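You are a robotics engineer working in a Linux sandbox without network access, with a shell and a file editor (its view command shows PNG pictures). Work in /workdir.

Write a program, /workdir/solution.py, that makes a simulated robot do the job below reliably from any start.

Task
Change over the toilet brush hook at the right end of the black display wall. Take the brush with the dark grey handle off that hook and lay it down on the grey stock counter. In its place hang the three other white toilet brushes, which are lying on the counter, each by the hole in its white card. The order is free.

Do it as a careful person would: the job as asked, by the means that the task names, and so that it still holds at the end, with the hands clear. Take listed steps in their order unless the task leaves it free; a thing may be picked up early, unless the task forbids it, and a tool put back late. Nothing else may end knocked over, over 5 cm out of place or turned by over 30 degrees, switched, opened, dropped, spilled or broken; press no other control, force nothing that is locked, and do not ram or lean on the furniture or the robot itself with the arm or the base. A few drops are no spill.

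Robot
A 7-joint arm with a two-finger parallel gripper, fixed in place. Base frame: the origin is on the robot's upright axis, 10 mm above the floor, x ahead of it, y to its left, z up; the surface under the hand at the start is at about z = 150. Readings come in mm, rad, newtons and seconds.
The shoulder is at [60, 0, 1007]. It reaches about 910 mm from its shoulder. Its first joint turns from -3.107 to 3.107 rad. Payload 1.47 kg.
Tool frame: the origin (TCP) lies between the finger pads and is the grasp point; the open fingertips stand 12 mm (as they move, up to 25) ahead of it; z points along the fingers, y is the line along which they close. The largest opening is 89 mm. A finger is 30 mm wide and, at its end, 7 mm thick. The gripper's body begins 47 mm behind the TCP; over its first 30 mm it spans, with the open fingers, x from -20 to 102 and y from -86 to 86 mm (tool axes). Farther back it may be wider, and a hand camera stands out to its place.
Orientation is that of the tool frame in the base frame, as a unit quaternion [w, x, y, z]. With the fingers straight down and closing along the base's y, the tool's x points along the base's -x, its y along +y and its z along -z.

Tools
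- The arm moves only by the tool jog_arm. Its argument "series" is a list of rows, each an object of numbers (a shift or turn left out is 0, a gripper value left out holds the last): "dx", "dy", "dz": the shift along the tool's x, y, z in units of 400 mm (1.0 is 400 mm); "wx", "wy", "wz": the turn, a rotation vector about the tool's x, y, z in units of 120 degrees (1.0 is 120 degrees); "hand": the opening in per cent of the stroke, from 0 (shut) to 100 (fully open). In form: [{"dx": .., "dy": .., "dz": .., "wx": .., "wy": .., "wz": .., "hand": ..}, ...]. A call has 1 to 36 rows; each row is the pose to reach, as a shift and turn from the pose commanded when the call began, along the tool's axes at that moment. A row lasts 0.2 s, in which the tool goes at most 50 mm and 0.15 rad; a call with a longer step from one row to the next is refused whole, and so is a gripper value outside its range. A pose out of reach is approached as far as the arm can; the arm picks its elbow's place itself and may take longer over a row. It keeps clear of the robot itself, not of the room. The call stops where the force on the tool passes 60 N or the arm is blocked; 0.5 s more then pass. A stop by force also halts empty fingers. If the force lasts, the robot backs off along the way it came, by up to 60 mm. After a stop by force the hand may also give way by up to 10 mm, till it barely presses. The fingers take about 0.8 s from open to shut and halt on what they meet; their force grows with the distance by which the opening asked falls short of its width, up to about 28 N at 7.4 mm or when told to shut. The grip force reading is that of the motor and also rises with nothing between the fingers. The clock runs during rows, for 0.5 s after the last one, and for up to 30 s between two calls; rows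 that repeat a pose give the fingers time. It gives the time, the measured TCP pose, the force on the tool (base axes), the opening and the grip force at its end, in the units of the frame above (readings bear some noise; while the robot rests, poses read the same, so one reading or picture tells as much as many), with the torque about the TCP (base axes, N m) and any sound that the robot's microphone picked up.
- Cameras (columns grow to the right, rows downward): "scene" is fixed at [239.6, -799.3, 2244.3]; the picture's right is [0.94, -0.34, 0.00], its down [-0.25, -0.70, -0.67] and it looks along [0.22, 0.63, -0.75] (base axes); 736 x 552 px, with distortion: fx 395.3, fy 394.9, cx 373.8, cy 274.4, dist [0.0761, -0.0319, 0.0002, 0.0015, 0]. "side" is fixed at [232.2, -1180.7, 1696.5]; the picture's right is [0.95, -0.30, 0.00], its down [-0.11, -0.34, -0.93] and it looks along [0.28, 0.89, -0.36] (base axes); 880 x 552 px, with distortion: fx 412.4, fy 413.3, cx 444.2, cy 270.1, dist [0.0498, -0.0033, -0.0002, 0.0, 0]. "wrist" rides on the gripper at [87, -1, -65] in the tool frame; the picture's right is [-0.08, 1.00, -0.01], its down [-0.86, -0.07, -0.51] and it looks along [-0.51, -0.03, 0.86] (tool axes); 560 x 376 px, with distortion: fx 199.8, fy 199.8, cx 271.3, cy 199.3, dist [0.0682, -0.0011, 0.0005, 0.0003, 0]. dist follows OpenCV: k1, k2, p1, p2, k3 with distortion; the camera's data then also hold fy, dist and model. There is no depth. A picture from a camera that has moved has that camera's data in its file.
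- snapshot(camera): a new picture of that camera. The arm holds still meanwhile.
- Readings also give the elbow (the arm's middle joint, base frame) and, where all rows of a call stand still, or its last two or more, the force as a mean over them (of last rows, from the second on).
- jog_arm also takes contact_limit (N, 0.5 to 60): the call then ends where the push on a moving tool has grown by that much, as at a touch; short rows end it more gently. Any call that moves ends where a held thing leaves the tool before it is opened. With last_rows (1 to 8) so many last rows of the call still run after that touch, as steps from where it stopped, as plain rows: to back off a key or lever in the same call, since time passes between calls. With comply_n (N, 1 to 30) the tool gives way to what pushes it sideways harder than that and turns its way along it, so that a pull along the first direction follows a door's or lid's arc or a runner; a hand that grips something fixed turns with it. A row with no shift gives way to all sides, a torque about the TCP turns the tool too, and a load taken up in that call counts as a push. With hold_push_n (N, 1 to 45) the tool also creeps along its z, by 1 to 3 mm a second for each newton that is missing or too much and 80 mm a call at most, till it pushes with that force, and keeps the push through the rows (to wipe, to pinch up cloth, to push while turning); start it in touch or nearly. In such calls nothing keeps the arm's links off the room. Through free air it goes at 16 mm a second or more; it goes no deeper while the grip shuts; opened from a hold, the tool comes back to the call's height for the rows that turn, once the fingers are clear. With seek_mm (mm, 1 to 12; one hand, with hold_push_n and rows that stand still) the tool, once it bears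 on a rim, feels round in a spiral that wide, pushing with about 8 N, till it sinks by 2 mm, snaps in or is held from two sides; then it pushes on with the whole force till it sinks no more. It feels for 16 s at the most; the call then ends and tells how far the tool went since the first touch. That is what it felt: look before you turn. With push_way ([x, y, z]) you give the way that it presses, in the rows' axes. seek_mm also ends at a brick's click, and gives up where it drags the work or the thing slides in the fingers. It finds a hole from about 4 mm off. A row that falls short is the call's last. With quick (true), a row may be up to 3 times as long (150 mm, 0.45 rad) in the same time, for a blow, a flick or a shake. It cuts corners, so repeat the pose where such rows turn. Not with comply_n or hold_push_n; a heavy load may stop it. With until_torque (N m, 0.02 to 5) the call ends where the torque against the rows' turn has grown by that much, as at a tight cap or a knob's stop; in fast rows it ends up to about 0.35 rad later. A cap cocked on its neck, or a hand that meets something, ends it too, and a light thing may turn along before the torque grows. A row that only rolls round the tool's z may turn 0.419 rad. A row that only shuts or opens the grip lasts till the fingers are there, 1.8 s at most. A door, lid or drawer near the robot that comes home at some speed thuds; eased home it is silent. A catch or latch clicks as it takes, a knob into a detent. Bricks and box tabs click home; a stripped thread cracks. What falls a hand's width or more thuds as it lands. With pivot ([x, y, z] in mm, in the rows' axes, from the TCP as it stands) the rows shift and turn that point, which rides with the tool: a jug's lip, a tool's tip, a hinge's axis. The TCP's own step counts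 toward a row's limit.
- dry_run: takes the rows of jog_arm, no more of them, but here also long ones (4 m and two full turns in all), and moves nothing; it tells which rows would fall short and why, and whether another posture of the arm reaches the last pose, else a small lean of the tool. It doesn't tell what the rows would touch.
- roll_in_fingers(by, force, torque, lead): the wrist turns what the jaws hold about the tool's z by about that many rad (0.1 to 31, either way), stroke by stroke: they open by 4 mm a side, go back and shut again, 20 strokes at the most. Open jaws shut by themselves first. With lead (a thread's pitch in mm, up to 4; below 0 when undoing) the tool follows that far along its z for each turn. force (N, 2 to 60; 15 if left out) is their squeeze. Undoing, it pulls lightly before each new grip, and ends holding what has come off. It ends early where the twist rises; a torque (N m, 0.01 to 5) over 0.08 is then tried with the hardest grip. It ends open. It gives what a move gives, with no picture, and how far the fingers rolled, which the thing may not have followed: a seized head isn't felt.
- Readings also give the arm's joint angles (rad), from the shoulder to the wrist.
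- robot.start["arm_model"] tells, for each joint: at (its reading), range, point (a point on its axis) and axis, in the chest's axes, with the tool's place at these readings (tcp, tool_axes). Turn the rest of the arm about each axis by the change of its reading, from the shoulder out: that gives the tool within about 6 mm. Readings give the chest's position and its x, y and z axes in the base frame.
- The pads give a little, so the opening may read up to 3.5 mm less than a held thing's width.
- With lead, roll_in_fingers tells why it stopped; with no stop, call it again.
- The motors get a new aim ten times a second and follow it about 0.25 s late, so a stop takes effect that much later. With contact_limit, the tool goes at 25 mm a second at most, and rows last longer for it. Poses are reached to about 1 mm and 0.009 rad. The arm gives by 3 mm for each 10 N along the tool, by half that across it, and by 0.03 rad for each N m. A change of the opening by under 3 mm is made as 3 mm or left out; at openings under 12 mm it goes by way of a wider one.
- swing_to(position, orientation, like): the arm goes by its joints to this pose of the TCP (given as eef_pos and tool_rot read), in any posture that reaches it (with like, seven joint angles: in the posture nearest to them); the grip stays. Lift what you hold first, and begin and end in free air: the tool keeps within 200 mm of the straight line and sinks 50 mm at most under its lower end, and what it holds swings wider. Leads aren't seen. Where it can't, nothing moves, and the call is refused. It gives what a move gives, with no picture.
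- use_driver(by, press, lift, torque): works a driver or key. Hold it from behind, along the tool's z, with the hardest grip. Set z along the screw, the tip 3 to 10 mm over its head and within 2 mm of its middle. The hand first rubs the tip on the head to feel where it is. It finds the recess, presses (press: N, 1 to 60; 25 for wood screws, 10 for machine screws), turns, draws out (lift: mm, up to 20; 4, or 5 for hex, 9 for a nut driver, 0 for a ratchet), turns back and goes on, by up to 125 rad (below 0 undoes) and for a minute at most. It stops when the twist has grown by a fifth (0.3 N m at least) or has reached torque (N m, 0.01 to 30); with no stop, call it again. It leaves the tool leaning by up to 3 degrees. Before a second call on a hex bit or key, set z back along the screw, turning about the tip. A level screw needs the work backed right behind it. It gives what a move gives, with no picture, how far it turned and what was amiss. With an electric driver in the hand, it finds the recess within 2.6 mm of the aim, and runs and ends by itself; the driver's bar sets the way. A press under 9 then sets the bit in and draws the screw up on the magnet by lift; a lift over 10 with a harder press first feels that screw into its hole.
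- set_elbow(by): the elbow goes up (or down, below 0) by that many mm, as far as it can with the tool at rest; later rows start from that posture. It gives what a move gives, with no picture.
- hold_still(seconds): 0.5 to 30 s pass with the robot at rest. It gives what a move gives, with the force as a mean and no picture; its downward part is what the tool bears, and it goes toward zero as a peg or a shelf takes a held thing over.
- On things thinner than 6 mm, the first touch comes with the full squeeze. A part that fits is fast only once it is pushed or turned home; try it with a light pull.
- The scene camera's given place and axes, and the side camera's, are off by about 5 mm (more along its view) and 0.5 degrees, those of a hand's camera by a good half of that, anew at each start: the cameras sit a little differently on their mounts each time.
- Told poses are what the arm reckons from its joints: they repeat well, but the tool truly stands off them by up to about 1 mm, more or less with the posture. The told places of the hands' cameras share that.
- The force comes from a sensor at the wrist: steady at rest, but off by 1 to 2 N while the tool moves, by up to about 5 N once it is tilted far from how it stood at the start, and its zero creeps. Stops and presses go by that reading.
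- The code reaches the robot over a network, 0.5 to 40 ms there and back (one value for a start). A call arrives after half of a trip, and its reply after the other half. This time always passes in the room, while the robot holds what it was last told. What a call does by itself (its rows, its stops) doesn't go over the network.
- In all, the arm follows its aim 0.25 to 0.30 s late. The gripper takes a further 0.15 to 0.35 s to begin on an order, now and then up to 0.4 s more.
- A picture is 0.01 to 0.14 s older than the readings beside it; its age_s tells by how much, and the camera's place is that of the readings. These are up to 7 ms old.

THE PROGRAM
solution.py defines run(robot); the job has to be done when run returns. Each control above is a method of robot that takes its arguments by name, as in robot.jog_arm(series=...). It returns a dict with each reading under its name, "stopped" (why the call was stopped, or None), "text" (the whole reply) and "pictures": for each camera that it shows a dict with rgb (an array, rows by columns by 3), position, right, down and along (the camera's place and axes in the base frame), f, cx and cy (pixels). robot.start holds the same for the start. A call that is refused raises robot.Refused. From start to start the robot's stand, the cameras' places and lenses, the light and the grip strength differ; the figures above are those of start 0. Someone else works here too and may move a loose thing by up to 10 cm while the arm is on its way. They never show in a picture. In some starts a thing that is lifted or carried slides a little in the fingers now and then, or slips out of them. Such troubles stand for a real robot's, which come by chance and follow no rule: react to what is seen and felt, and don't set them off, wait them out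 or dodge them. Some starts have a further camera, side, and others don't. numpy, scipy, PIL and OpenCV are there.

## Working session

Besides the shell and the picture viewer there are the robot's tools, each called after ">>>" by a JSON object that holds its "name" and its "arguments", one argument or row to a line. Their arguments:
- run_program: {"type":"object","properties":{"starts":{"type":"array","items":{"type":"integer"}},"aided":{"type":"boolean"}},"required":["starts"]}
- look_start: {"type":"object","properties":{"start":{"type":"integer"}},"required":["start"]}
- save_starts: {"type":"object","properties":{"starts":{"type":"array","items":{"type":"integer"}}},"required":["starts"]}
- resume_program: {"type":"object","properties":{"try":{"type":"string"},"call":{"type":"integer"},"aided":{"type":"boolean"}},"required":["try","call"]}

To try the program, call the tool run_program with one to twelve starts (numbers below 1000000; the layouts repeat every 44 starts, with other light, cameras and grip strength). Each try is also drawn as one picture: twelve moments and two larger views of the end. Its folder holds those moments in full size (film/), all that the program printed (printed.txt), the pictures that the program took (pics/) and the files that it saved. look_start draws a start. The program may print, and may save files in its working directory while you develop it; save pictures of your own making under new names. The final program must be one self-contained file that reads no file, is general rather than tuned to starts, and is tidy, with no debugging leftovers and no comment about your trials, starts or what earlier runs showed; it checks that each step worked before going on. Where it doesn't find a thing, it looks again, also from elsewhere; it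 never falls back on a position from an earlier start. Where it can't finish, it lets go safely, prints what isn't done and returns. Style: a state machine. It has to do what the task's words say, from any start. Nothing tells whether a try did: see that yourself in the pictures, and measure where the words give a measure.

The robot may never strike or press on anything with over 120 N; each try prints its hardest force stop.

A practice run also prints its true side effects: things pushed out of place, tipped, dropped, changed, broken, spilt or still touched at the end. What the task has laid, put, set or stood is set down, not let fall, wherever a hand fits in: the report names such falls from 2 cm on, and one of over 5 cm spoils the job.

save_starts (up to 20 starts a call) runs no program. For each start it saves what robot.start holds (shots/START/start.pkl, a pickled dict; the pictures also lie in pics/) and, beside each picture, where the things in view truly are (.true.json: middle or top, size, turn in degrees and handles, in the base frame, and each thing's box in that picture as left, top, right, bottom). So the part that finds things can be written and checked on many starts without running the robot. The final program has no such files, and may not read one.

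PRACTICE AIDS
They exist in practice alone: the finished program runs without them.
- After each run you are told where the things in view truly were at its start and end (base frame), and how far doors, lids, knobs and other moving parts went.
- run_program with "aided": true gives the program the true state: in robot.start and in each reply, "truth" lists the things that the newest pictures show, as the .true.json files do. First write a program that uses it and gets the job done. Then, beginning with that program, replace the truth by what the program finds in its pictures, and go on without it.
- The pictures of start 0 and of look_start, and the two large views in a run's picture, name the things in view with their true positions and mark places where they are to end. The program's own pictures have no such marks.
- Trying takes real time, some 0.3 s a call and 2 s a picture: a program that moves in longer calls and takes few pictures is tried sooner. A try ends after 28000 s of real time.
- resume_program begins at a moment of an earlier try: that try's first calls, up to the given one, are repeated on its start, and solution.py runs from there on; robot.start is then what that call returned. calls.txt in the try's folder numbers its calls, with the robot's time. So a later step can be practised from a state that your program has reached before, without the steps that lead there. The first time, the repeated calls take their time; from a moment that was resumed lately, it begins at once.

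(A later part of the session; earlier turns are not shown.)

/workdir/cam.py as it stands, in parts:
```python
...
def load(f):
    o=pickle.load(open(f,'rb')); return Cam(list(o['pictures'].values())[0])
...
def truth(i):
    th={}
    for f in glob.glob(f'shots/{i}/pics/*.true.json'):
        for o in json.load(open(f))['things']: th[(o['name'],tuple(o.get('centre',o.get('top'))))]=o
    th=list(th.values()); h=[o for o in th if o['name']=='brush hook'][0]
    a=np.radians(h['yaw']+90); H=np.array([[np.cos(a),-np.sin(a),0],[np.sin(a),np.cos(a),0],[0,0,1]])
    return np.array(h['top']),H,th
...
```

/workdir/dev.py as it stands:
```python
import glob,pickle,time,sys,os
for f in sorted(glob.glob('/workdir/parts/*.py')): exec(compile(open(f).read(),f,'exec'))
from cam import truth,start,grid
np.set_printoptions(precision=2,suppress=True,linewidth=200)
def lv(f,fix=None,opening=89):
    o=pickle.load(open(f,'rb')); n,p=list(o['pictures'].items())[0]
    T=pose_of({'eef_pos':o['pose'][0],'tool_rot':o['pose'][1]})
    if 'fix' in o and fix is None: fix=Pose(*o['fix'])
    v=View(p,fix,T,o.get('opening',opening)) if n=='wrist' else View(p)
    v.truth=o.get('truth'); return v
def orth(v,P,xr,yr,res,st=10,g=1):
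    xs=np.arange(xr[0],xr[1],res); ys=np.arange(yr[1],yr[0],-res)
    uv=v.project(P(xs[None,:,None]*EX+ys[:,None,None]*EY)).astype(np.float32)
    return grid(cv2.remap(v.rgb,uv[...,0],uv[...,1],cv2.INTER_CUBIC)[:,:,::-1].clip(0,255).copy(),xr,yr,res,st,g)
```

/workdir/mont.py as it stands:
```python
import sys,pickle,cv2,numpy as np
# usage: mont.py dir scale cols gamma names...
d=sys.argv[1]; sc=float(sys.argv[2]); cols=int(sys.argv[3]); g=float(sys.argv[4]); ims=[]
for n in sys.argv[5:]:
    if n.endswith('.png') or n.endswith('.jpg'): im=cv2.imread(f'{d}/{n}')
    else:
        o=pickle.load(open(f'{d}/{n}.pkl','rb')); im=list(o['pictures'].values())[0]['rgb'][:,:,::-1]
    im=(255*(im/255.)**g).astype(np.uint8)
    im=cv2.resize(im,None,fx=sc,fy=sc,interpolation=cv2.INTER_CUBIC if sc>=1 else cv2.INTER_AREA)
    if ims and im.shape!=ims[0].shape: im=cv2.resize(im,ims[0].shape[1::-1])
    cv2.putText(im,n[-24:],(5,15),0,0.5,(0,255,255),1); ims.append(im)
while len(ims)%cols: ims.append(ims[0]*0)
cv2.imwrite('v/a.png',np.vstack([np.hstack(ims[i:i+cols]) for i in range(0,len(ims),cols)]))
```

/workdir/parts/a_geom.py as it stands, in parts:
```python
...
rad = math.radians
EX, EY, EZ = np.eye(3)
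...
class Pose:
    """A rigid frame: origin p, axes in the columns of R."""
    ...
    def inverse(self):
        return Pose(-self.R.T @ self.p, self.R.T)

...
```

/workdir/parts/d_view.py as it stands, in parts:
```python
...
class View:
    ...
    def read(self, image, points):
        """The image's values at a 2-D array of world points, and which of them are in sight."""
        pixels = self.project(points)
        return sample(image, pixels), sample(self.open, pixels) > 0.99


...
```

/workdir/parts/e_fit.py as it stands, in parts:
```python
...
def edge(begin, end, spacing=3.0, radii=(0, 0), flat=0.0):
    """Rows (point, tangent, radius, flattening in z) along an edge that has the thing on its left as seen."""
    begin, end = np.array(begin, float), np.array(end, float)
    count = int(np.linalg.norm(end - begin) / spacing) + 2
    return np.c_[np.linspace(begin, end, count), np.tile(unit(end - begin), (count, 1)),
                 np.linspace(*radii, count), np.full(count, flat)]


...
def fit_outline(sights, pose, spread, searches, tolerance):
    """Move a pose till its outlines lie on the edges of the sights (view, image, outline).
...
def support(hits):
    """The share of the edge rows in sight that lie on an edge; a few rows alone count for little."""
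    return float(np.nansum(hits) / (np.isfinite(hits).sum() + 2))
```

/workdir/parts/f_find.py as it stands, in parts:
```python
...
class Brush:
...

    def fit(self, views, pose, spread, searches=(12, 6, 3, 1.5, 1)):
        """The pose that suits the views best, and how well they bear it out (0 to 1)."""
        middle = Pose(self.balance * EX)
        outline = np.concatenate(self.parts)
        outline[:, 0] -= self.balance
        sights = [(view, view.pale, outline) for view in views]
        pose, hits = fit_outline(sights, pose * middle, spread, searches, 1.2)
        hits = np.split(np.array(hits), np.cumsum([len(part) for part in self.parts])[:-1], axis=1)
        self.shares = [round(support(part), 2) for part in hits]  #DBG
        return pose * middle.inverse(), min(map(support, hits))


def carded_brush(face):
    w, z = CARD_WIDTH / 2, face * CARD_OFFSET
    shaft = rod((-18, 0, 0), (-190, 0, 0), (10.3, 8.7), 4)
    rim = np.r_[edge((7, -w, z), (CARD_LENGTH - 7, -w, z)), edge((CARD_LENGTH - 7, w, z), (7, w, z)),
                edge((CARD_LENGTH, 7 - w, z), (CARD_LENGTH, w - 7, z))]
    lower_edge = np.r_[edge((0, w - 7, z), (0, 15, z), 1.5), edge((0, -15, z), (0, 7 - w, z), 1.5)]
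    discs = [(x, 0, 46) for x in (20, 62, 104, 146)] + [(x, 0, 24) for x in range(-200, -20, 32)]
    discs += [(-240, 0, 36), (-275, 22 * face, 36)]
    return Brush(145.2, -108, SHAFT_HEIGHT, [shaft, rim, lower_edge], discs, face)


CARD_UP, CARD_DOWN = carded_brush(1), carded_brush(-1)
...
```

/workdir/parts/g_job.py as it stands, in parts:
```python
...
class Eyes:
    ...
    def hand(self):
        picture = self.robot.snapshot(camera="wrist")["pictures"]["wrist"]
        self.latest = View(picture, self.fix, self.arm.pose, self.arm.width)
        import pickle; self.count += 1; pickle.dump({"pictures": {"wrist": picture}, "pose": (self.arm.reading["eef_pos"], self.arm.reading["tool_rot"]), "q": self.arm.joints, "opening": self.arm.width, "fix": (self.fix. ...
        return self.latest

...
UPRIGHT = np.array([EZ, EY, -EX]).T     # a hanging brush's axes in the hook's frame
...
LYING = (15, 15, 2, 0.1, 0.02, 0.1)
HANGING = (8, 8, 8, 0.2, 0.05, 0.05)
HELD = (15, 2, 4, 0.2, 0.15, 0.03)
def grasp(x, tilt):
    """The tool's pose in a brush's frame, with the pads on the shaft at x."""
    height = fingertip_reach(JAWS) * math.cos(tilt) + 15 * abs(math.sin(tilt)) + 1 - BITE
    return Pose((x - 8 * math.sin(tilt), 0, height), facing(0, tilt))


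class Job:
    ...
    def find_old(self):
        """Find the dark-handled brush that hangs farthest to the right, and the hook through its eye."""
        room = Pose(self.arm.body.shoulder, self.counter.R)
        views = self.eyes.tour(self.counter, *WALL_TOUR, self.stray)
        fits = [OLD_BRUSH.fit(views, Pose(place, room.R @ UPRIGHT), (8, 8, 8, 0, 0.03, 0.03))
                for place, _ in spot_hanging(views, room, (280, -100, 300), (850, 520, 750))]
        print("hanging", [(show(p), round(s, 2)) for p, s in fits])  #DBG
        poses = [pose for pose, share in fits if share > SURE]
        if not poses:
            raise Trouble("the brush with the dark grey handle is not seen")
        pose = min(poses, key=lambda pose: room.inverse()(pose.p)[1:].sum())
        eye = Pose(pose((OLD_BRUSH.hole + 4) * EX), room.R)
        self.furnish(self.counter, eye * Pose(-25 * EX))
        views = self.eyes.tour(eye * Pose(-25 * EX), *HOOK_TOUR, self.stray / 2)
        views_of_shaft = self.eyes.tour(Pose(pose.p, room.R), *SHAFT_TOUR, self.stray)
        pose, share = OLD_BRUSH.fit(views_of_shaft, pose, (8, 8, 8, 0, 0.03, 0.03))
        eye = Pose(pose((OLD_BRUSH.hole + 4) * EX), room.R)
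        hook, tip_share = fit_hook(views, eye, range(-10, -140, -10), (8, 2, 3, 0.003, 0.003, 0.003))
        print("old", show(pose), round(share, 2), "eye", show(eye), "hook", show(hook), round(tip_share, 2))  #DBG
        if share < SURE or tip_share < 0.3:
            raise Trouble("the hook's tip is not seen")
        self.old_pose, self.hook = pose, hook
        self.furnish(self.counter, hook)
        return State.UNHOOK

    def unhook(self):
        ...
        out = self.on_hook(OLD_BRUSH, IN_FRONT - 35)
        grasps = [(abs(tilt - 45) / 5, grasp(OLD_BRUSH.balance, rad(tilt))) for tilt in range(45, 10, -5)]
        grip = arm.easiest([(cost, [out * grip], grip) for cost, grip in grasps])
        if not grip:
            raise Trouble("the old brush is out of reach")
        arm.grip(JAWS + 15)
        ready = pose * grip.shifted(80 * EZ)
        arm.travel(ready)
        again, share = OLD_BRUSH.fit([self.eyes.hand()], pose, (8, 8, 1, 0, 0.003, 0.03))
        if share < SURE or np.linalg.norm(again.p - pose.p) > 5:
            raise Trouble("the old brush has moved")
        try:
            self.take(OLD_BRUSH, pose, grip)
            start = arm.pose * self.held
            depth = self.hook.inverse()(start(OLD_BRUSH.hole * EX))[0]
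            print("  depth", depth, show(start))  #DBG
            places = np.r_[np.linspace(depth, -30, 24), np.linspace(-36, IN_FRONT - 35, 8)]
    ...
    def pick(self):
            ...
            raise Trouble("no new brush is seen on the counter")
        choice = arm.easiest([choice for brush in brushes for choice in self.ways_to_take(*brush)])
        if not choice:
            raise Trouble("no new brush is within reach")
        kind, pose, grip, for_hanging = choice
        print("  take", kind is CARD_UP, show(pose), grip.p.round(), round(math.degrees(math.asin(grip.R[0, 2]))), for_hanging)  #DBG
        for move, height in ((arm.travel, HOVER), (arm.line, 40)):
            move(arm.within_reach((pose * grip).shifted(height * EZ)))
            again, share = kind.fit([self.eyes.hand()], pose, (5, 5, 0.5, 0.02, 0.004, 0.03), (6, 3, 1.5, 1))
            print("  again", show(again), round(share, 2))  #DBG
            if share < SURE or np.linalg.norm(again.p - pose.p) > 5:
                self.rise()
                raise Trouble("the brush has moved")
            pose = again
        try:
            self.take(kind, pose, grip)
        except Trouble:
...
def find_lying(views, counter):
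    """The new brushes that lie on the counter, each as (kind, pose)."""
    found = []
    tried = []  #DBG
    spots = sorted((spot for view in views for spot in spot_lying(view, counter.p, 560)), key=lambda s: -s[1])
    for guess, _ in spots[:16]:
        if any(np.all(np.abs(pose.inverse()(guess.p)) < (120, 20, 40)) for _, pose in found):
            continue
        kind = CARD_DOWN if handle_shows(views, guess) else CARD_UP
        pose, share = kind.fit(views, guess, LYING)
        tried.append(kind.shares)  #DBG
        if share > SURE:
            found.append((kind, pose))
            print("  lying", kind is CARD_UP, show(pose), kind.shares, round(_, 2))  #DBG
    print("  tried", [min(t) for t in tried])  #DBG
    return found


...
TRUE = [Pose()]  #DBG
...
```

View /workdir/runs/012_start28/film.png

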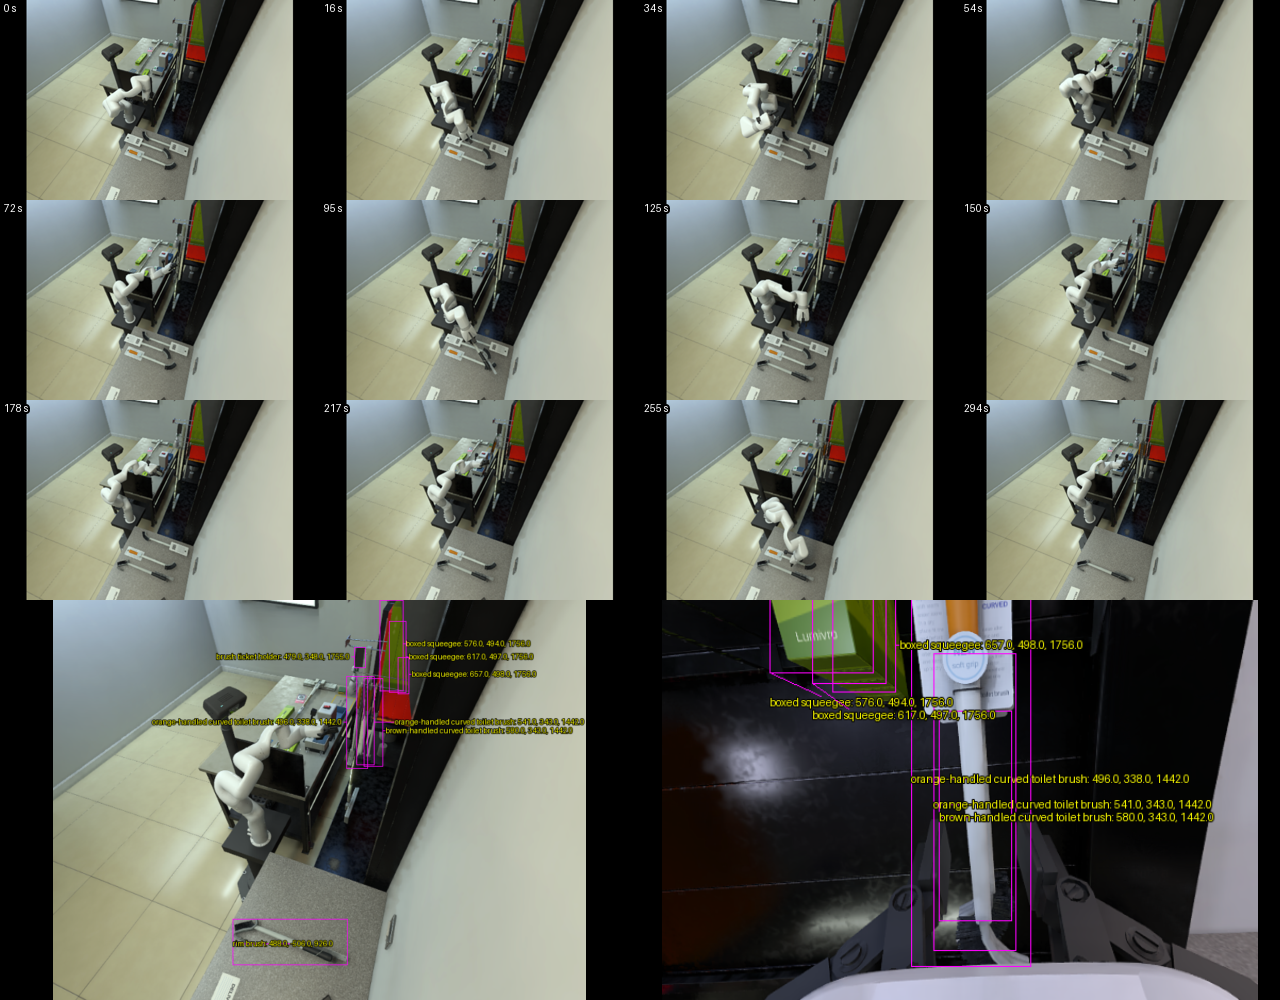

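```bash
cd /workdir; cp solution.py sol_012.py; cat runs/012_start28/printed.txt | grep -v '^  swing\|^  handle\|^VIA 1' | awk '/^  pic/{printf "[%s]",$2;next}{print}' | head -150
```

```text
== SURVEY 0.0
[1][2][3][4][5]calib [ 3.11 -1.23 -2.67] [-0.25 -0.19  0.48] h 912.17 n [141, 134, 112, 90, 98, 108, 78, 67, 74, 49] res 0.11 arm 2.4
  lying True [-241.3 -627.1 -739.2] [ -1.6   0.5 180. ] [0.99, 0.99, 0.96] 0.32
  lying False [-181.1 -729.4 -737.3] [   0.5    0.  -179.9] [0.94, 0.99, 0.97] 0.29
  lying True [  21.4 -558.8 -740.2] [-1.9  0.6 -0.1] [0.97, 0.99, 0.96] 0.23
  tried [0.96, 0.94, 0.96, 0.0, 0.0, 0.22, 0.0, 0.16]
counter [-125.3 -638.3 -748.8] [0. 0. 0.]
== FIND_OLD 21.2
  stop changed [-140.  270.  600.] (array([0., 0., 0.]), 0, -10)
[6]  stop changed [-290.  190.  600.] (array([0., 0., 0.]), 0, -10)
REFUSED it found no way there; nothing moved [-1.23 -0.13 -0.08  1.96  2.    2.02 -1.37] [-1.67 -0.8   0.    2.29  2.07  2.38 -1.15]
VIA 2 lack -2 off 0.17 [92. 51.]
REFUSED it found no way there; nothing moved [-1.62 -0.49  0.08  2.13  2.13  2.18 -1.24] [-1.67 -0.8   0.    2.29  2.07  2.38 -1.15]
REFUSED it found no way there; nothing moved [-1.55 -0.64 -0.01  2.21  2.05  2.23 -1.22] [-1.67 -0.8   0.    2.29  2.07  2.38 -1.15]
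VIA 2 lack 1 off 0.17 [35. 51.]
[7]  stop changed [-220.  340.  690.] (array([0., 0., 0.]), 10, 0)
[8]hanging [('[-111.9    3.8 -139.1] [0.6 1.1 0. ]', 0.96)]
[9][10][11][12][13]old [-111.6    2.9 -140.5] [1.3 0.8 0. ] 0.94 eye [-109.6   -0.3   -4. ] [0. 0. 0.] hook [-130.2    3.4   -3. ] [-0.   0.1 -0. ] 0.98
== UNHOOK 63.8
[14]  grip 19.7 [0.0, -0.1, 1.2] 27.5
[15]  held 0 0.89 hole [151.1   0.6 178.8] d [ 0.3 -0.6 -1. ] [ 0.   0.2 -0. ]
  depth 22.388628204914937 [-110.2    2.3 -140.2] [1.4 1.1 0. ]
[16]  held 0 0.89 hole [151.5   1.9 177.4] d [-0.6  0.1 -0.6] [ 0.  -0.5 -0.4]
== LAY_DOWN 81.1
[17]  stop changed [-20. -70. 380.] (array([0., 0., 0.]), 0, -20)
[18][19][20]  held 0 0.88 hole [168.2   3.4 178.2] d [12.8 -1.4 -2.6] [ 0.  -3.5  0. ]
  place [-145.3 -828.3 -730.8] [0. 0. 0.]
[21]  held 0 0.79 hole [180.4   1.5 151.9] d [-6.4  1.1 -0.3] [ 0.  -7.1  0.2]
  laid at -4.0 stopped in row 30: the force on the tool changed by as much as was asked; the commanded pose now lies on the row's line, as far along as the tool got [0.1, -0.4, 0.9]
[22]  old lies 0.8829787234042553
== MEASURE_HOOK 109.2
[23][24][25]hook [-134.2   -0.2   -3.3] [ 0.  -0.1 -0. ] 0.98
   without 0 [-132.4    0.3   -3. ] [ 0. -0. -0.]
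   without 1 [-137.2   -1.    -4. ] [ 0.  -0.1  0. ]
   without 2 [-135.6   -1.9   -3.4] [ 0. -0. -0.]
== PICK 116.6
[26][27][28]  lying True [-241.7 -627.3 -740. ] [ -1.5   0.4 179.9] [0.99, 0.99, 0.96] 0.33
  lying False [-181.6 -730.1 -738.4] [  0.8  -0.2 179.9] [0.97, 0.99, 0.97] 0.29
  lying True [  37.8 -559.3 -740.7] [-1.6  0.5 -0.2] [0.99, 0.79, 0.57] 0.21
  tried [0.96, 0.97, 0.57, 0.0, 0.0, 0.0, 0.2, 0.01, 0.15]
  take True [-241.7 -627.3 -740. ] [ -1.5   0.4 179.9] [-113.    0.   19.] 35 True
[29]  again [-241.8 -626.3 -740.1] [ -1.4   0.4 179.9] 0.93
[30]  again [-241.8 -625.9 -740.4] [ -1.2   0.5 180. ] 0.93
  grip 19.2 [0.0, 0.2, 0.6] 28.1
[31]  held 0 0.87 hole [200.    0.3 163.2] d [-0.5 -0.9  0.3] [ 0.1 -0.1 -0. ]
[32]  held 0 0.86 hole [200.5   0.5 162.6] d [ 0.1 -0.1 -0.2] [ 0.2 -0.2 -0. ]
== HANG 141.7
  attitude [ 0. 13.  0.]
[33]  held 0 0.87 hole [196.6   1.6 165. ] d [-1.8  0.3  3.9] [-0.1  1.8 -0.3]
[34]  held 0 0.88 hole [196.8   1.4 165. ] d [0.2 0.1 1.1] [-0.   0.2  0. ]
  hole at [-46.5   0.5  13.8] [-0.3, -0.2, -1.4]
[35]  held 0 0.88 hole [195.8   1.2 165.4] d [-0.6 -0.2  0.2] [0.  0.2 0.1]
  hole at [-7.  -0.5  3.7] [-0.4, 0.1, -1.3]
[36]  held 0 0.88 hole [195.8   1.1 165.3] d [ 0.   0.3 -0.2] [-0.1 -0.1 -0. ]
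  hole at [20.7 -0.5 -0.1] [-0.3, 0.0, -1.3]
  slid None [-0.2, 0.1, -1.3] [-18.9   0.4  -4.4] [-0.3 -0.  -0.4]
  lower [-0.2, 0.1, -1.5] [115.2   0.3  -2. ]
  lower [-0.4, 0.1, -1.6] [115.    0.4  -2.5]
  lower [-0.5, -0.1, -1.6] [114.9   0.5  -4.2]
  lower [-0.4, -0.1, -1.2] [115.1   0.5  -4.7]
  lower [-0.7, 0.3, 1.6] [115.1   0.5  -4.7]
== PICK 174.4
[37][38][39]  lying False [-181.4 -730.5 -738.9] [  1.   -0.1 179.9] [0.99, 0.99, 0.97] 0.28
  lying True [  38.6 -559.  -741.9] [-0.7  0.8 -0.1] [0.99, 0.81, 0.52] 0.22
  tried [0.97, 0.52, 0.0, 0.0, 0.28, 0.15, 0.15, 0.0]
  take True [  38.6 -559.  -741.9] [-0.7  0.8 -0.1] [-113.    0.   19.] 40 True
[40]  again [  39.3 -559.2 -741.4] [-0.8  0.6 -0.2] 0.64
[41]  again [  39.6 -559.6 -741. ] [-1.   0.5 -0.2] 0.64
  grip 19.2 [0.2, 0.1, 0.9] 28.0
[42]  held 0 0.39 hole [188.4  -0.5 186. ] d [ 5.9 -0.8  3.9] [-0.   1.6 -0.1]
  held -15 0.93 hole [172.5  -0.5 169.1] d [-17.2  -0.7   1.1] [-0.2  0.3 -0.1]
[43]  held 0 0.85 hole [173.6  -0.6 167.6] d [-0.1 -0.3 -0.7] [ 0.2 -0.6  0.1]
== HANG 200.8
  attitude [ 0. 13.  0.]
[44]  held 0 0.93 hole [183.2   0.8 152.7] d [-1.6  0.3  1.8] [ 1.7 -3.6 -0.3]
[45]  held 0 0.75 hole [183.2   0.8 152.2] d [-0.3  0.1  0.1] [-0.9 -0.1 -0. ]
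  hole at [-44.6   1.2  14.3] [-0.2, -0.3, -1.4]
[46]  held 0 0.77 hole [183.1   0.2 152.4] d [0.1 0.4 0. ] [0.2 0.  0. ]
  hole at [-7.4  0.5  3.7] [-0.3, -0.3, -1.5]
[47]  held 0 0.77 hole [182.9   0.4 152.8] d [ 0.1 -0.2  0.3] [-0.1  0.2 -0. ]
  hole at [20.5 -0.8 -0.4] [-0.5, 0.1, -1.4]
  slid None [-0.4, -0.1, -1.4] [-59.6  -0.7  -2.8] [ 0.1 -0.1 -0.1]
  lower [-0.5, -0.4, -1.1] [74.7 -1.6 -0.5]
  lower [-0.5, -0.1, -1.3] [74.9 -1.1 -1.7]
  lower [-0.4, -0.1, -1.3] [74.3 -0.8 -3.4]
  lower [-0.2, 0.2, -1.3] [74.3 -0.6 -3.9]
  lower [-0.1, 0.4, 2.3] [74.4 -0.9 -4.1]
== PICK 234.7
[48][49][50]  lying False [-181.2 -730.2 -738.4] [  0.9  -0.2 179.9] [0.95, 0.99, 0.97] 0.29
  tried [0.95, 0.19, 0.23, 0.2, 0.18]
  take False [-181.2 -730.2 -738.4] [  0.9  -0.2 179.9] [-95.   0.  18.] 20 True
[51]  again [-180.7 -728.3 -738.2] [  1.2  -0.3 179.9] 0.93
[52]  again [-179.9 -728.4 -737.1] [  1.3  -0.5 180. ] 0.93
  grip 19.7 [0.1, 0.1, 1.0] 27.9
[53]  held 0 0.89 hole [218.8   1.3 101.5] d [ 0.5 -1.5  1.7] [-0.1  0.7 -0.2]
[54]  held 0 0.78 hole [219.1   1.5 100.5] d [ 0.   0.2 -1.5] [ 0.3 -0.6 -0.1]
== HANG 259.7
  attitude [ 0. 13.  0.]
[55]  held 0 0.65 hole [214.8   1.3  95. ] d [-6.   0.1  0. ] [ 1.2 -0.8  0. ]
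[56]  held 0 0.75 hole [214.3   1.4  97. ] d [0.2 0.  0.1] [-0.9  0.5 -0. ]
  hole at [-44.7   0.4  13.8] [-0.1, -0.5, -1.2]
[57]  held 0 0.75 hole [214.3   1.1  96.9] d [0.  0.  0.3] [-0.   0.   0.1]
  hole at [-7.7  1.2  4. ] [-0.5, -0.3, -1.0]
[58]  held 0 0.57 hole [209.8   0.8  95.5] d [-4.7  0.  -1. ] [-0.3 -0.2  0.1]
  hole at [19.3  0.3 -4.2] [-0.4, -0.1, -1.3]
  slid None [-0.1, -0.2, -0.9] [-100.4    0.5   -3.6] [-0.2 -0.5 -0. ]
  lower [-0.4, -0.3, -1.0] [33.6  0.7 -0.9]
  lower [-0.4, -0.3, -1.0] [33.6  1.  -2.1]
  lower [-0.3, -0.3, -1.1] [33.6  1.2 -3.5]
  lower [-0.2, -0.2, -1.2] [33.6  1.8 -5. ]
  lower [-0.4, -0.2, -1.3] [33.4  1.6 -6.4]
  lower [-0.3, -0.2, -1.2] [33.4  1.4 -6.7]
  lower [-0.3, -0.3, -0.4] [33.3  1.2 -7.8]
  lower [-0.1, 0.2, 2.7] [32.8  0.9 -8.1]
== CHECK 293.7
```

```bash
cd /workdir && python3 mont.py runs/012_start28 1 3 1 w033 w034 w036 w044 w045 w047 w055 w056 w058 w040 w041 w021
```

```text
(no output)
```

View /workdir/v/a.png

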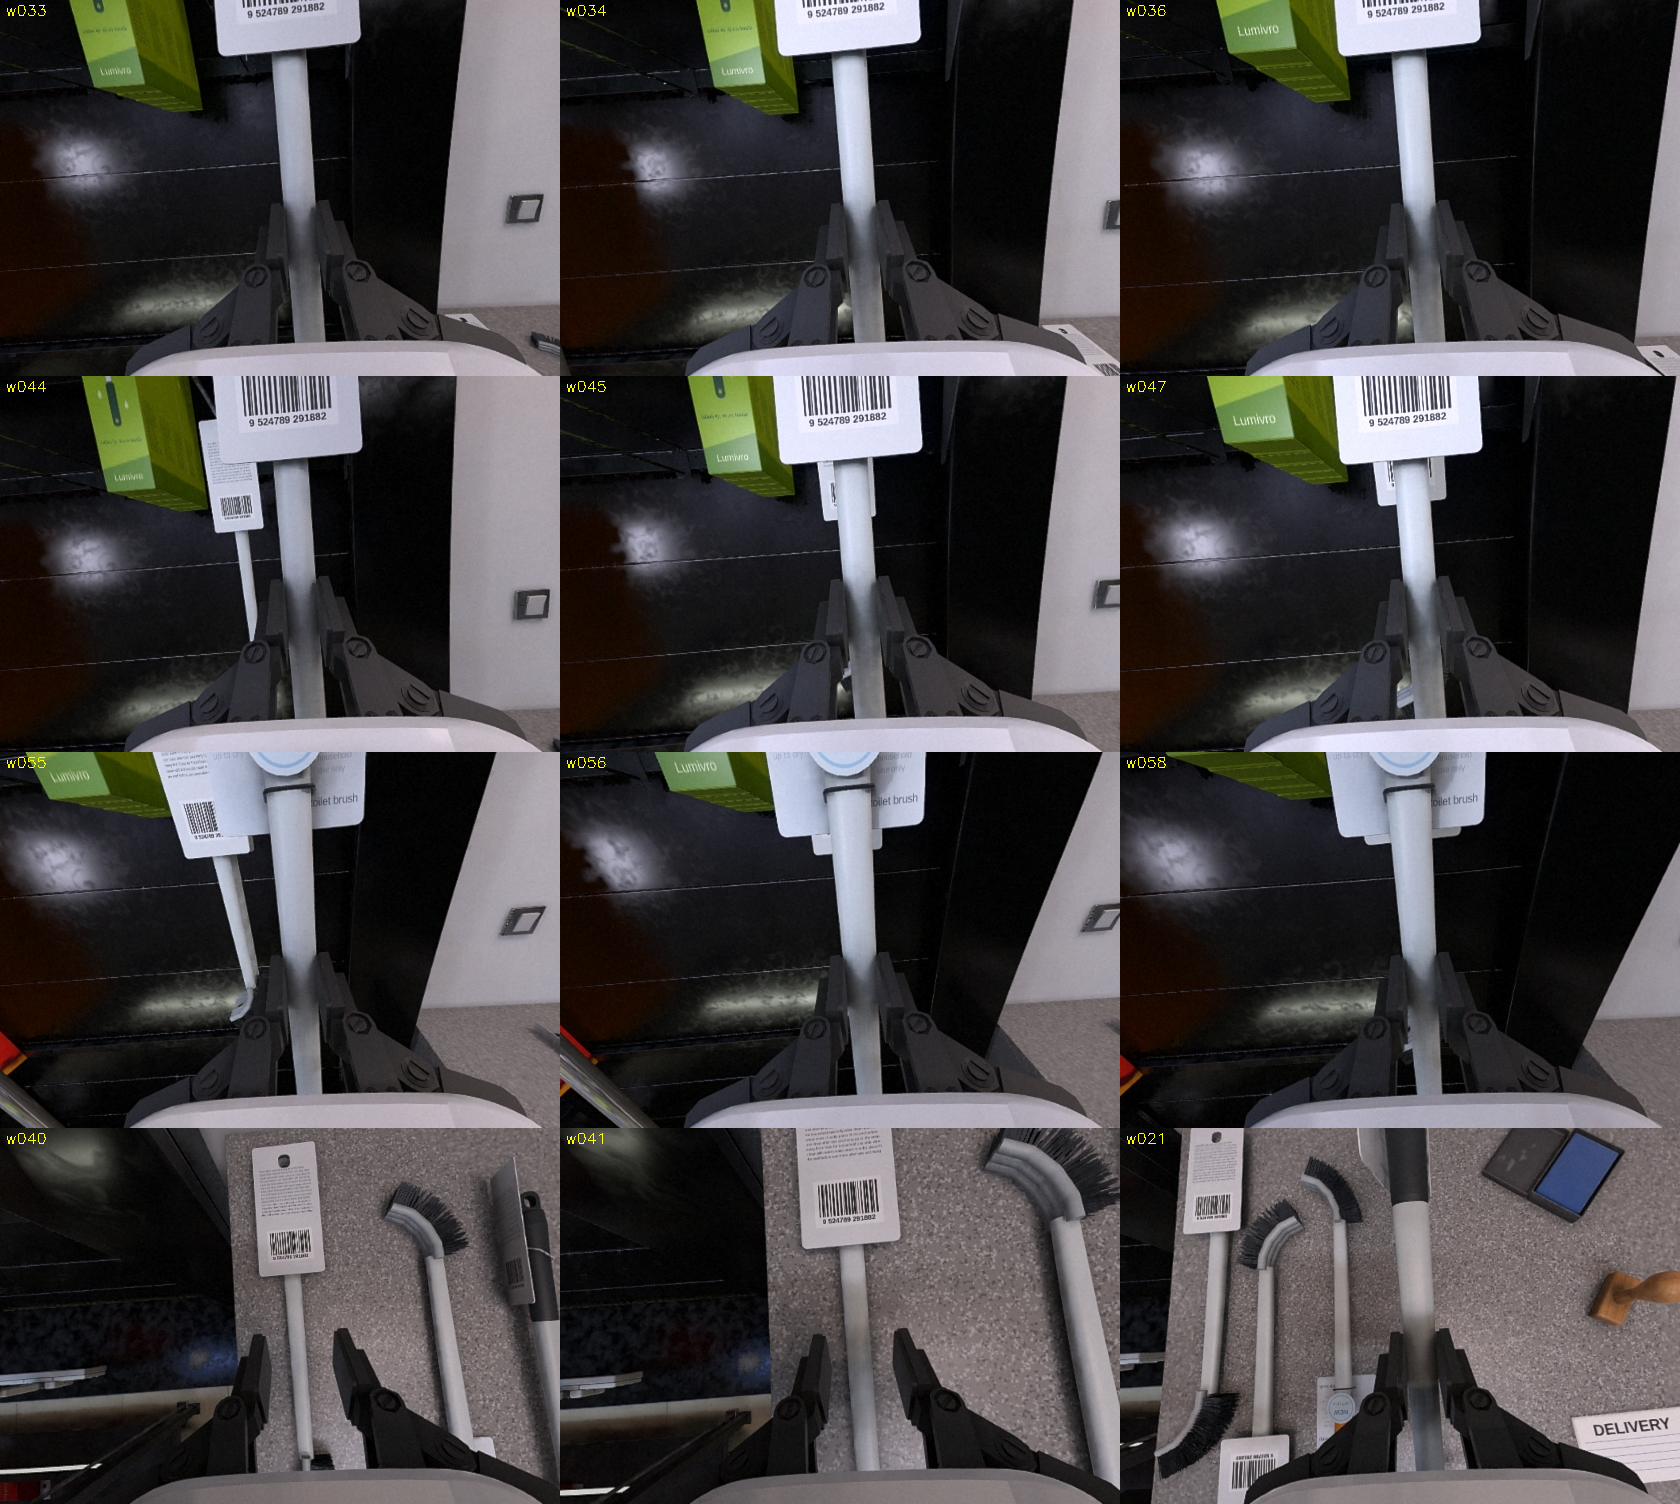

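```bash
cd /workdir && cat > t15.py <<'E'
exec(open('dev.py').read())
v=lv('runs/012_start28/w045.pkl')
P=v.tool*grasp(-91,rad(36)).inverse()
P,s=CARD_UP.fit([v],P,HELD); print(s,CARD_UP.shares)
a=orth(v,P*Pose((0,0,11.3)),(-10,30),(-48,48),0.12,5)
v=lv('runs/012_start28/w056.pkl')
P=v.tool*grasp(-86,rad(20)).inverse()
P,s=CARD_DOWN.fit([v],P,HELD); print(s,CARD_DOWN.shares)
b=orth(v,P*Pose((0,0,-11.3)),(-10,30),(-48,48),0.12,5)
c=orth(lv('runs/012_start28/w054.pkl'),lv('runs/012_start28/w054.pkl').tool*v.tool.inverse()*P*Pose((0,0,-11.3)),(-10,30),(-48,48),0.12,5)
cv2.imwrite('v/a.png',np.hstack([a,b,c]))
E
python3 t15.py
```

```text
0.7142857142857143 [0.71, 0.93, 0.93]
0.75 [0.94, 0.9, 0.75]
```

View /workdir/v/a.png

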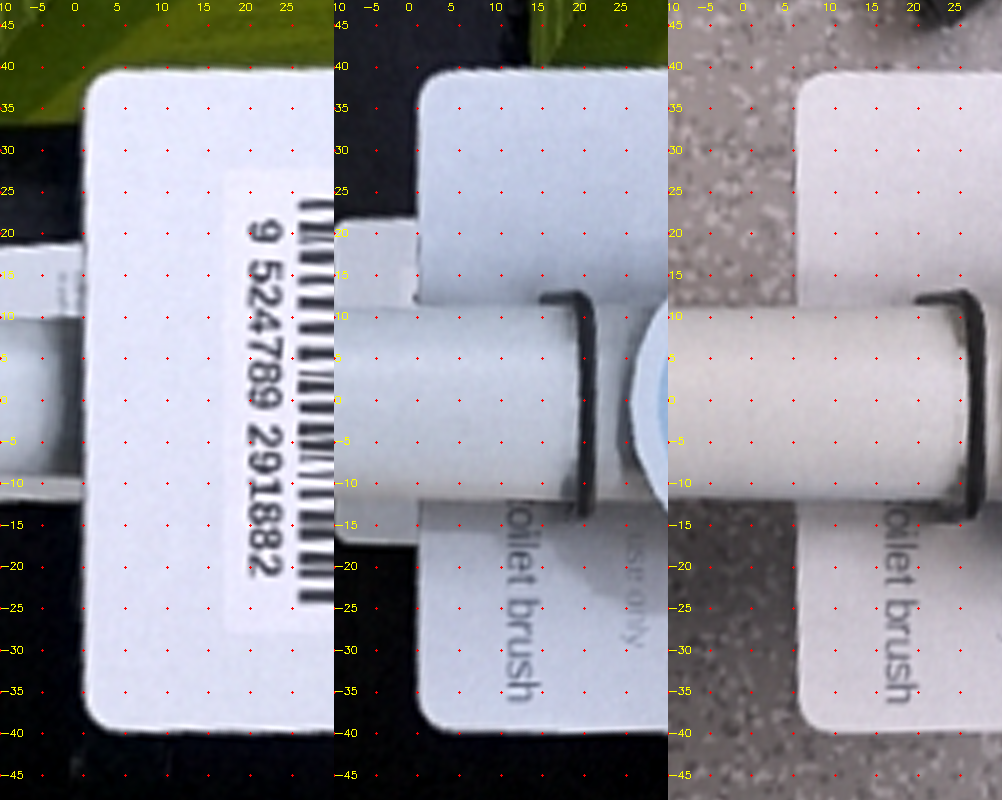

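```bash
cd /workdir && cp -r parts parts_012 && python3 - <<'E'
def sub(p, pairs):
    s=open(p).read()
    for a,b in pairs:
        assert s.count(a)==1,(p,a,s.count(a))
        s=s.replace(a,b)
    open(p,'w').write(s)
def between(p,a,b,new):
    s=open(p).read(); i=s.index(a); j=s.index(b,i); open(p,'w').write(s[:i]+new+s[j:])
open('ed.py','w').write('''def sub(p, pairs):
    p='/workdir/parts/'+p+'.py'; s=open(p).read()
    for a,b in pairs:
        assert s.count(a)==1,(p,a,s.count(a))
        s=s.replace(a,b)
    open(p,'w').write(s)
def between(p,a,b,new):
    p='/workdir/parts/'+p+'.py'; s=open(p).read(); assert s.count(a)==1,a; i=s.index(a); j=s.index(b,i); open(p,'w').write(s[:i]+new+s[j:])
''')
E
python3 - <<'E'
import sys; sys.path.insert(0,'/workdir')
from ed import *
between('f_find','    def fit(self, views, pose','def carded_brush','''    def fit(self, views, guesses, spread):
        """The pose near one of the guesses that suits the views best, and how well they bear it out (0 to 1)."""
        middle = Pose(self.balance * EX)
        outline = np.concatenate(self.parts)
        outline[:, 0] -= self.balance
        sights = [(view, view.pale, outline) for view in views]
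        starts = [(guesses[0], (3, 1.5, 1))] + [(guess, (12, 6, 3, 1.5, 1)) for guess in guesses]
        best, most = None, [-1]
        for guess, searches in starts:
            pose, hits = fit_outline(sights, guess * middle, spread, searches, 1.2)
            hits = np.split(np.array(hits), np.cumsum([len(part) for part in self.parts])[:-1], axis=1)
            shares = [support(part) for part in hits]
            if sum(shares) > sum(most) + 0.05:
                best, most = pose * middle.inverse(), shares
            if min(most) > 0.85:
                break
        self.shares = [round(s, 2) for s in most]  #DBG
        return best, min(most)


''')
sub('f_find',[('''    lower_edge = np.r_[edge((0, w - 7, z), (0, 15, z), 1.5), edge((0, -15, z), (0, 7 - w, z), 1.5)]
''','''    corner = [((8, w), (5, w)), ((1.9, w - 0.7), (0.7, w - 1.9)), ((0, w - 4.5), (0, 25))]
    corners = np.concatenate([np.r_[edge((x0, y0, z), (x1, y1, z), 1), edge((x1, -y1, z), (x0, -y0, z), 1)]
                              for (x0, y0), (x1, y1) in corner])
'''),('[shaft, rim, lower_edge]','[shaft, rim, corners]')])
sub('g_job',[
('OLD_BRUSH.fit(views, Pose(place, room.R @ UPRIGHT), (8, 8, 8, 0, 0.03, 0.03))','OLD_BRUSH.fit(views, [Pose(place, room.R @ UPRIGHT)], HANGING)'),
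('OLD_BRUSH.fit(views_of_shaft, pose, (8, 8, 8, 0, 0.03, 0.03))','OLD_BRUSH.fit(views_of_shaft, [pose], HANGING)'),
('HANGING = (8, 8, 8, 0.2, 0.05, 0.05)','HANGING = (8, 8, 8, 0, 0.03, 0.03)'),
('OLD_BRUSH.fit([self.eyes.hand()], pose, (8','OLD_BRUSH.fit([self.eyes.hand()], [pose], (8'),
('kind.fit([self.eyes.hand()], pose, (5, 5, 0.5, 0.02, 0.004, 0.03), (6, 3, 1.5, 1))','kind.fit([self.eyes.hand()], [pose], (5, 5, 0.5, 0.02, 0.004, 0.03))'),
('kind.fit(views, guess, LYING)','kind.fit(views, [guess * Pose(x * EX) for x in (0, -15, 15)], LYING)'),
])
E
cat > t16.py <<'E'
exec(open('dev.py').read())
d='runs/012_start28/'; O,H,_=truth(28); TRUE[0]=Pose(O,H)
C=TRUE[0]*Pose((-125,-638,-748.8))
for n in (1,26,37,48):
    t=time.time(); find_lying([lv(d+f'w{k:03d}.pkl',fix=Pose(*pickle.load(open(d+'w030.pkl','rb'))['fix'])) for k in range(n,n+3)],C); print(time.time()-t)
for kind,g,rng in ((CARD_UP,grasp(-108,rad(35)),range(31,37)),(CARD_UP,grasp(-108,rad(40)),range(42,48)),(CARD_DOWN,grasp(-92,rad(20)),range(53,59))):
    held=g.inverse()
    for n in rng:
        v=lv(d+f'w{n:03d}.pkl'); t=time.time()
        P,s=kind.fit([v],[v.tool*held*Pose(x*EX) for x in (0,-15,15,-30)],HELD); held=v.tool.inverse()*P
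        print(n,kind.shares,held(kind.hole*EX),held(kind.balance*EX),round(time.time()-t,2))
E
python3 t16.py | grep -v handle
```

```text
  lying True [-241.4 -627.  -739.2] [ -1.6   0.6 180. ] [0.99, 0.99, 0.98] 0.32
  lying False [-181.2 -729.4 -737.2] [   0.5    0.  -179.9] [0.96, 0.99, 0.98] 0.29
  lying True [  21.5 -558.8 -740.2] [-1.9  0.6 -0.1] [0.97, 0.99, 0.98] 0.22
  tried [0.98, 0.96, 0.97, 0.0, 0.0, 0.21, 0.0, 0.17]
4.479277610778809
  lying True [-241.9 -627.3 -740. ] [ -1.5   0.5 180. ] [0.99, 0.99, 0.98] 0.33
  lying False [-181.7 -730.1 -738.4] [  0.8  -0.1 180. ] [0.97, 0.99, 0.98] 0.29
  lying True [  21.9 -559.2 -741. ] [-1.4  0.6 -0.2] [0.99, 0.99, 0.98] 0.21
  tried [0.98, 0.97, 0.98, 0.0, 0.0, 0.0, 0.2, 0.01, 0.17]
4.903670310974121
  lying False [-181.6 -730.5 -739. ] [  1.   -0.1 179.9] [0.99, 0.99, 0.98] 0.27
  lying True [  22.5 -559.  -741.5] [-1.   0.6 -0.1] [0.99, 0.99, 0.98] 0.22
  tried [0.98, 0.98, 0.0, 0.29, 0.0, 0.15, 0.14, 0.0]
4.843334197998047
  lying False [-181.3 -730.2 -738.3] [  0.9  -0.1 179.9] [0.96, 0.99, 0.98] 0.28
  tried [0.96, 0.27, 0.25, 0.17, 0.16]
4.2772345542907715
31 [0.95, 0.87, 0.95] [200.22   0.31 163.21] [-7.23  0.82 18.04] 0.01
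32 [0.86, 0.87, 0.9] [200.62   0.46 162.61] [-7.32  0.93 18.15] 0.01
33 [0.95, 0.87, 0.95] [196.93   1.64 164.88] [-6.64  0.61 14.32] 0.01
34 [0.95, 0.87, 0.95] [197.3    1.48 164.8 ] [-5.9   0.48 13.74] 0.01
35 [0.94, 0.88, 0.95] [196.16   1.28 165.26] [-6.2   0.69 13.08] 0.01
36 [0.95, 0.88, 0.95] [196.16   1.13 165.29] [-6.27  0.42 13.2 ] 0.01
42 [0.93, 0.94, 0.95] [172.77  -0.41 169.  ] [-21.04   0.77   6.07] 0.06
43 [0.85, 0.94, 0.95] [173.71  -0.58 167.53] [-21.5    1.12   6.28] 0.01
44 [0.93, 0.93, 0.95] [183.89   0.89 152.33] [-21.96   0.79   4.9 ] 0.04
45 [0.68, 0.93, 0.95] [183.97   0.79 151.54] [-22.27   0.72   4.66] 0.11
46 [0.74, 0.93, 0.95] [183.8    0.28 151.85] [-22.2    0.37   4.62] 0.11
47 [0.78, 0.93, 0.95] [183.79   0.39 152.08] [-22.05   0.61   4.64] 0.11
53 [0.94, 0.89, 0.95] [218.85   1.25 101.43] [-17.77   0.8   11.32] 0.01
54 [0.89, 0.89, 0.95] [219.05   1.29 100.75] [-18.2    0.67  12.29] 0.01
55 [0.94, 0.6, 0.83] [214.63   1.72  96.59] [-23.49   0.37  10.53] 0.1
56 [0.94, 0.9, 0.95] [214.33   1.4   97.08] [-23.74   0.48  10.86] 0.01
57 [0.94, 0.9, 0.95] [214.34   1.11  96.84] [-23.74   0.49  10.65] 0.01
58 [0.94, 0.9, 0.95] [214.03   1.06  97.26] [-24.08   0.46  11.15] 0.01
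```

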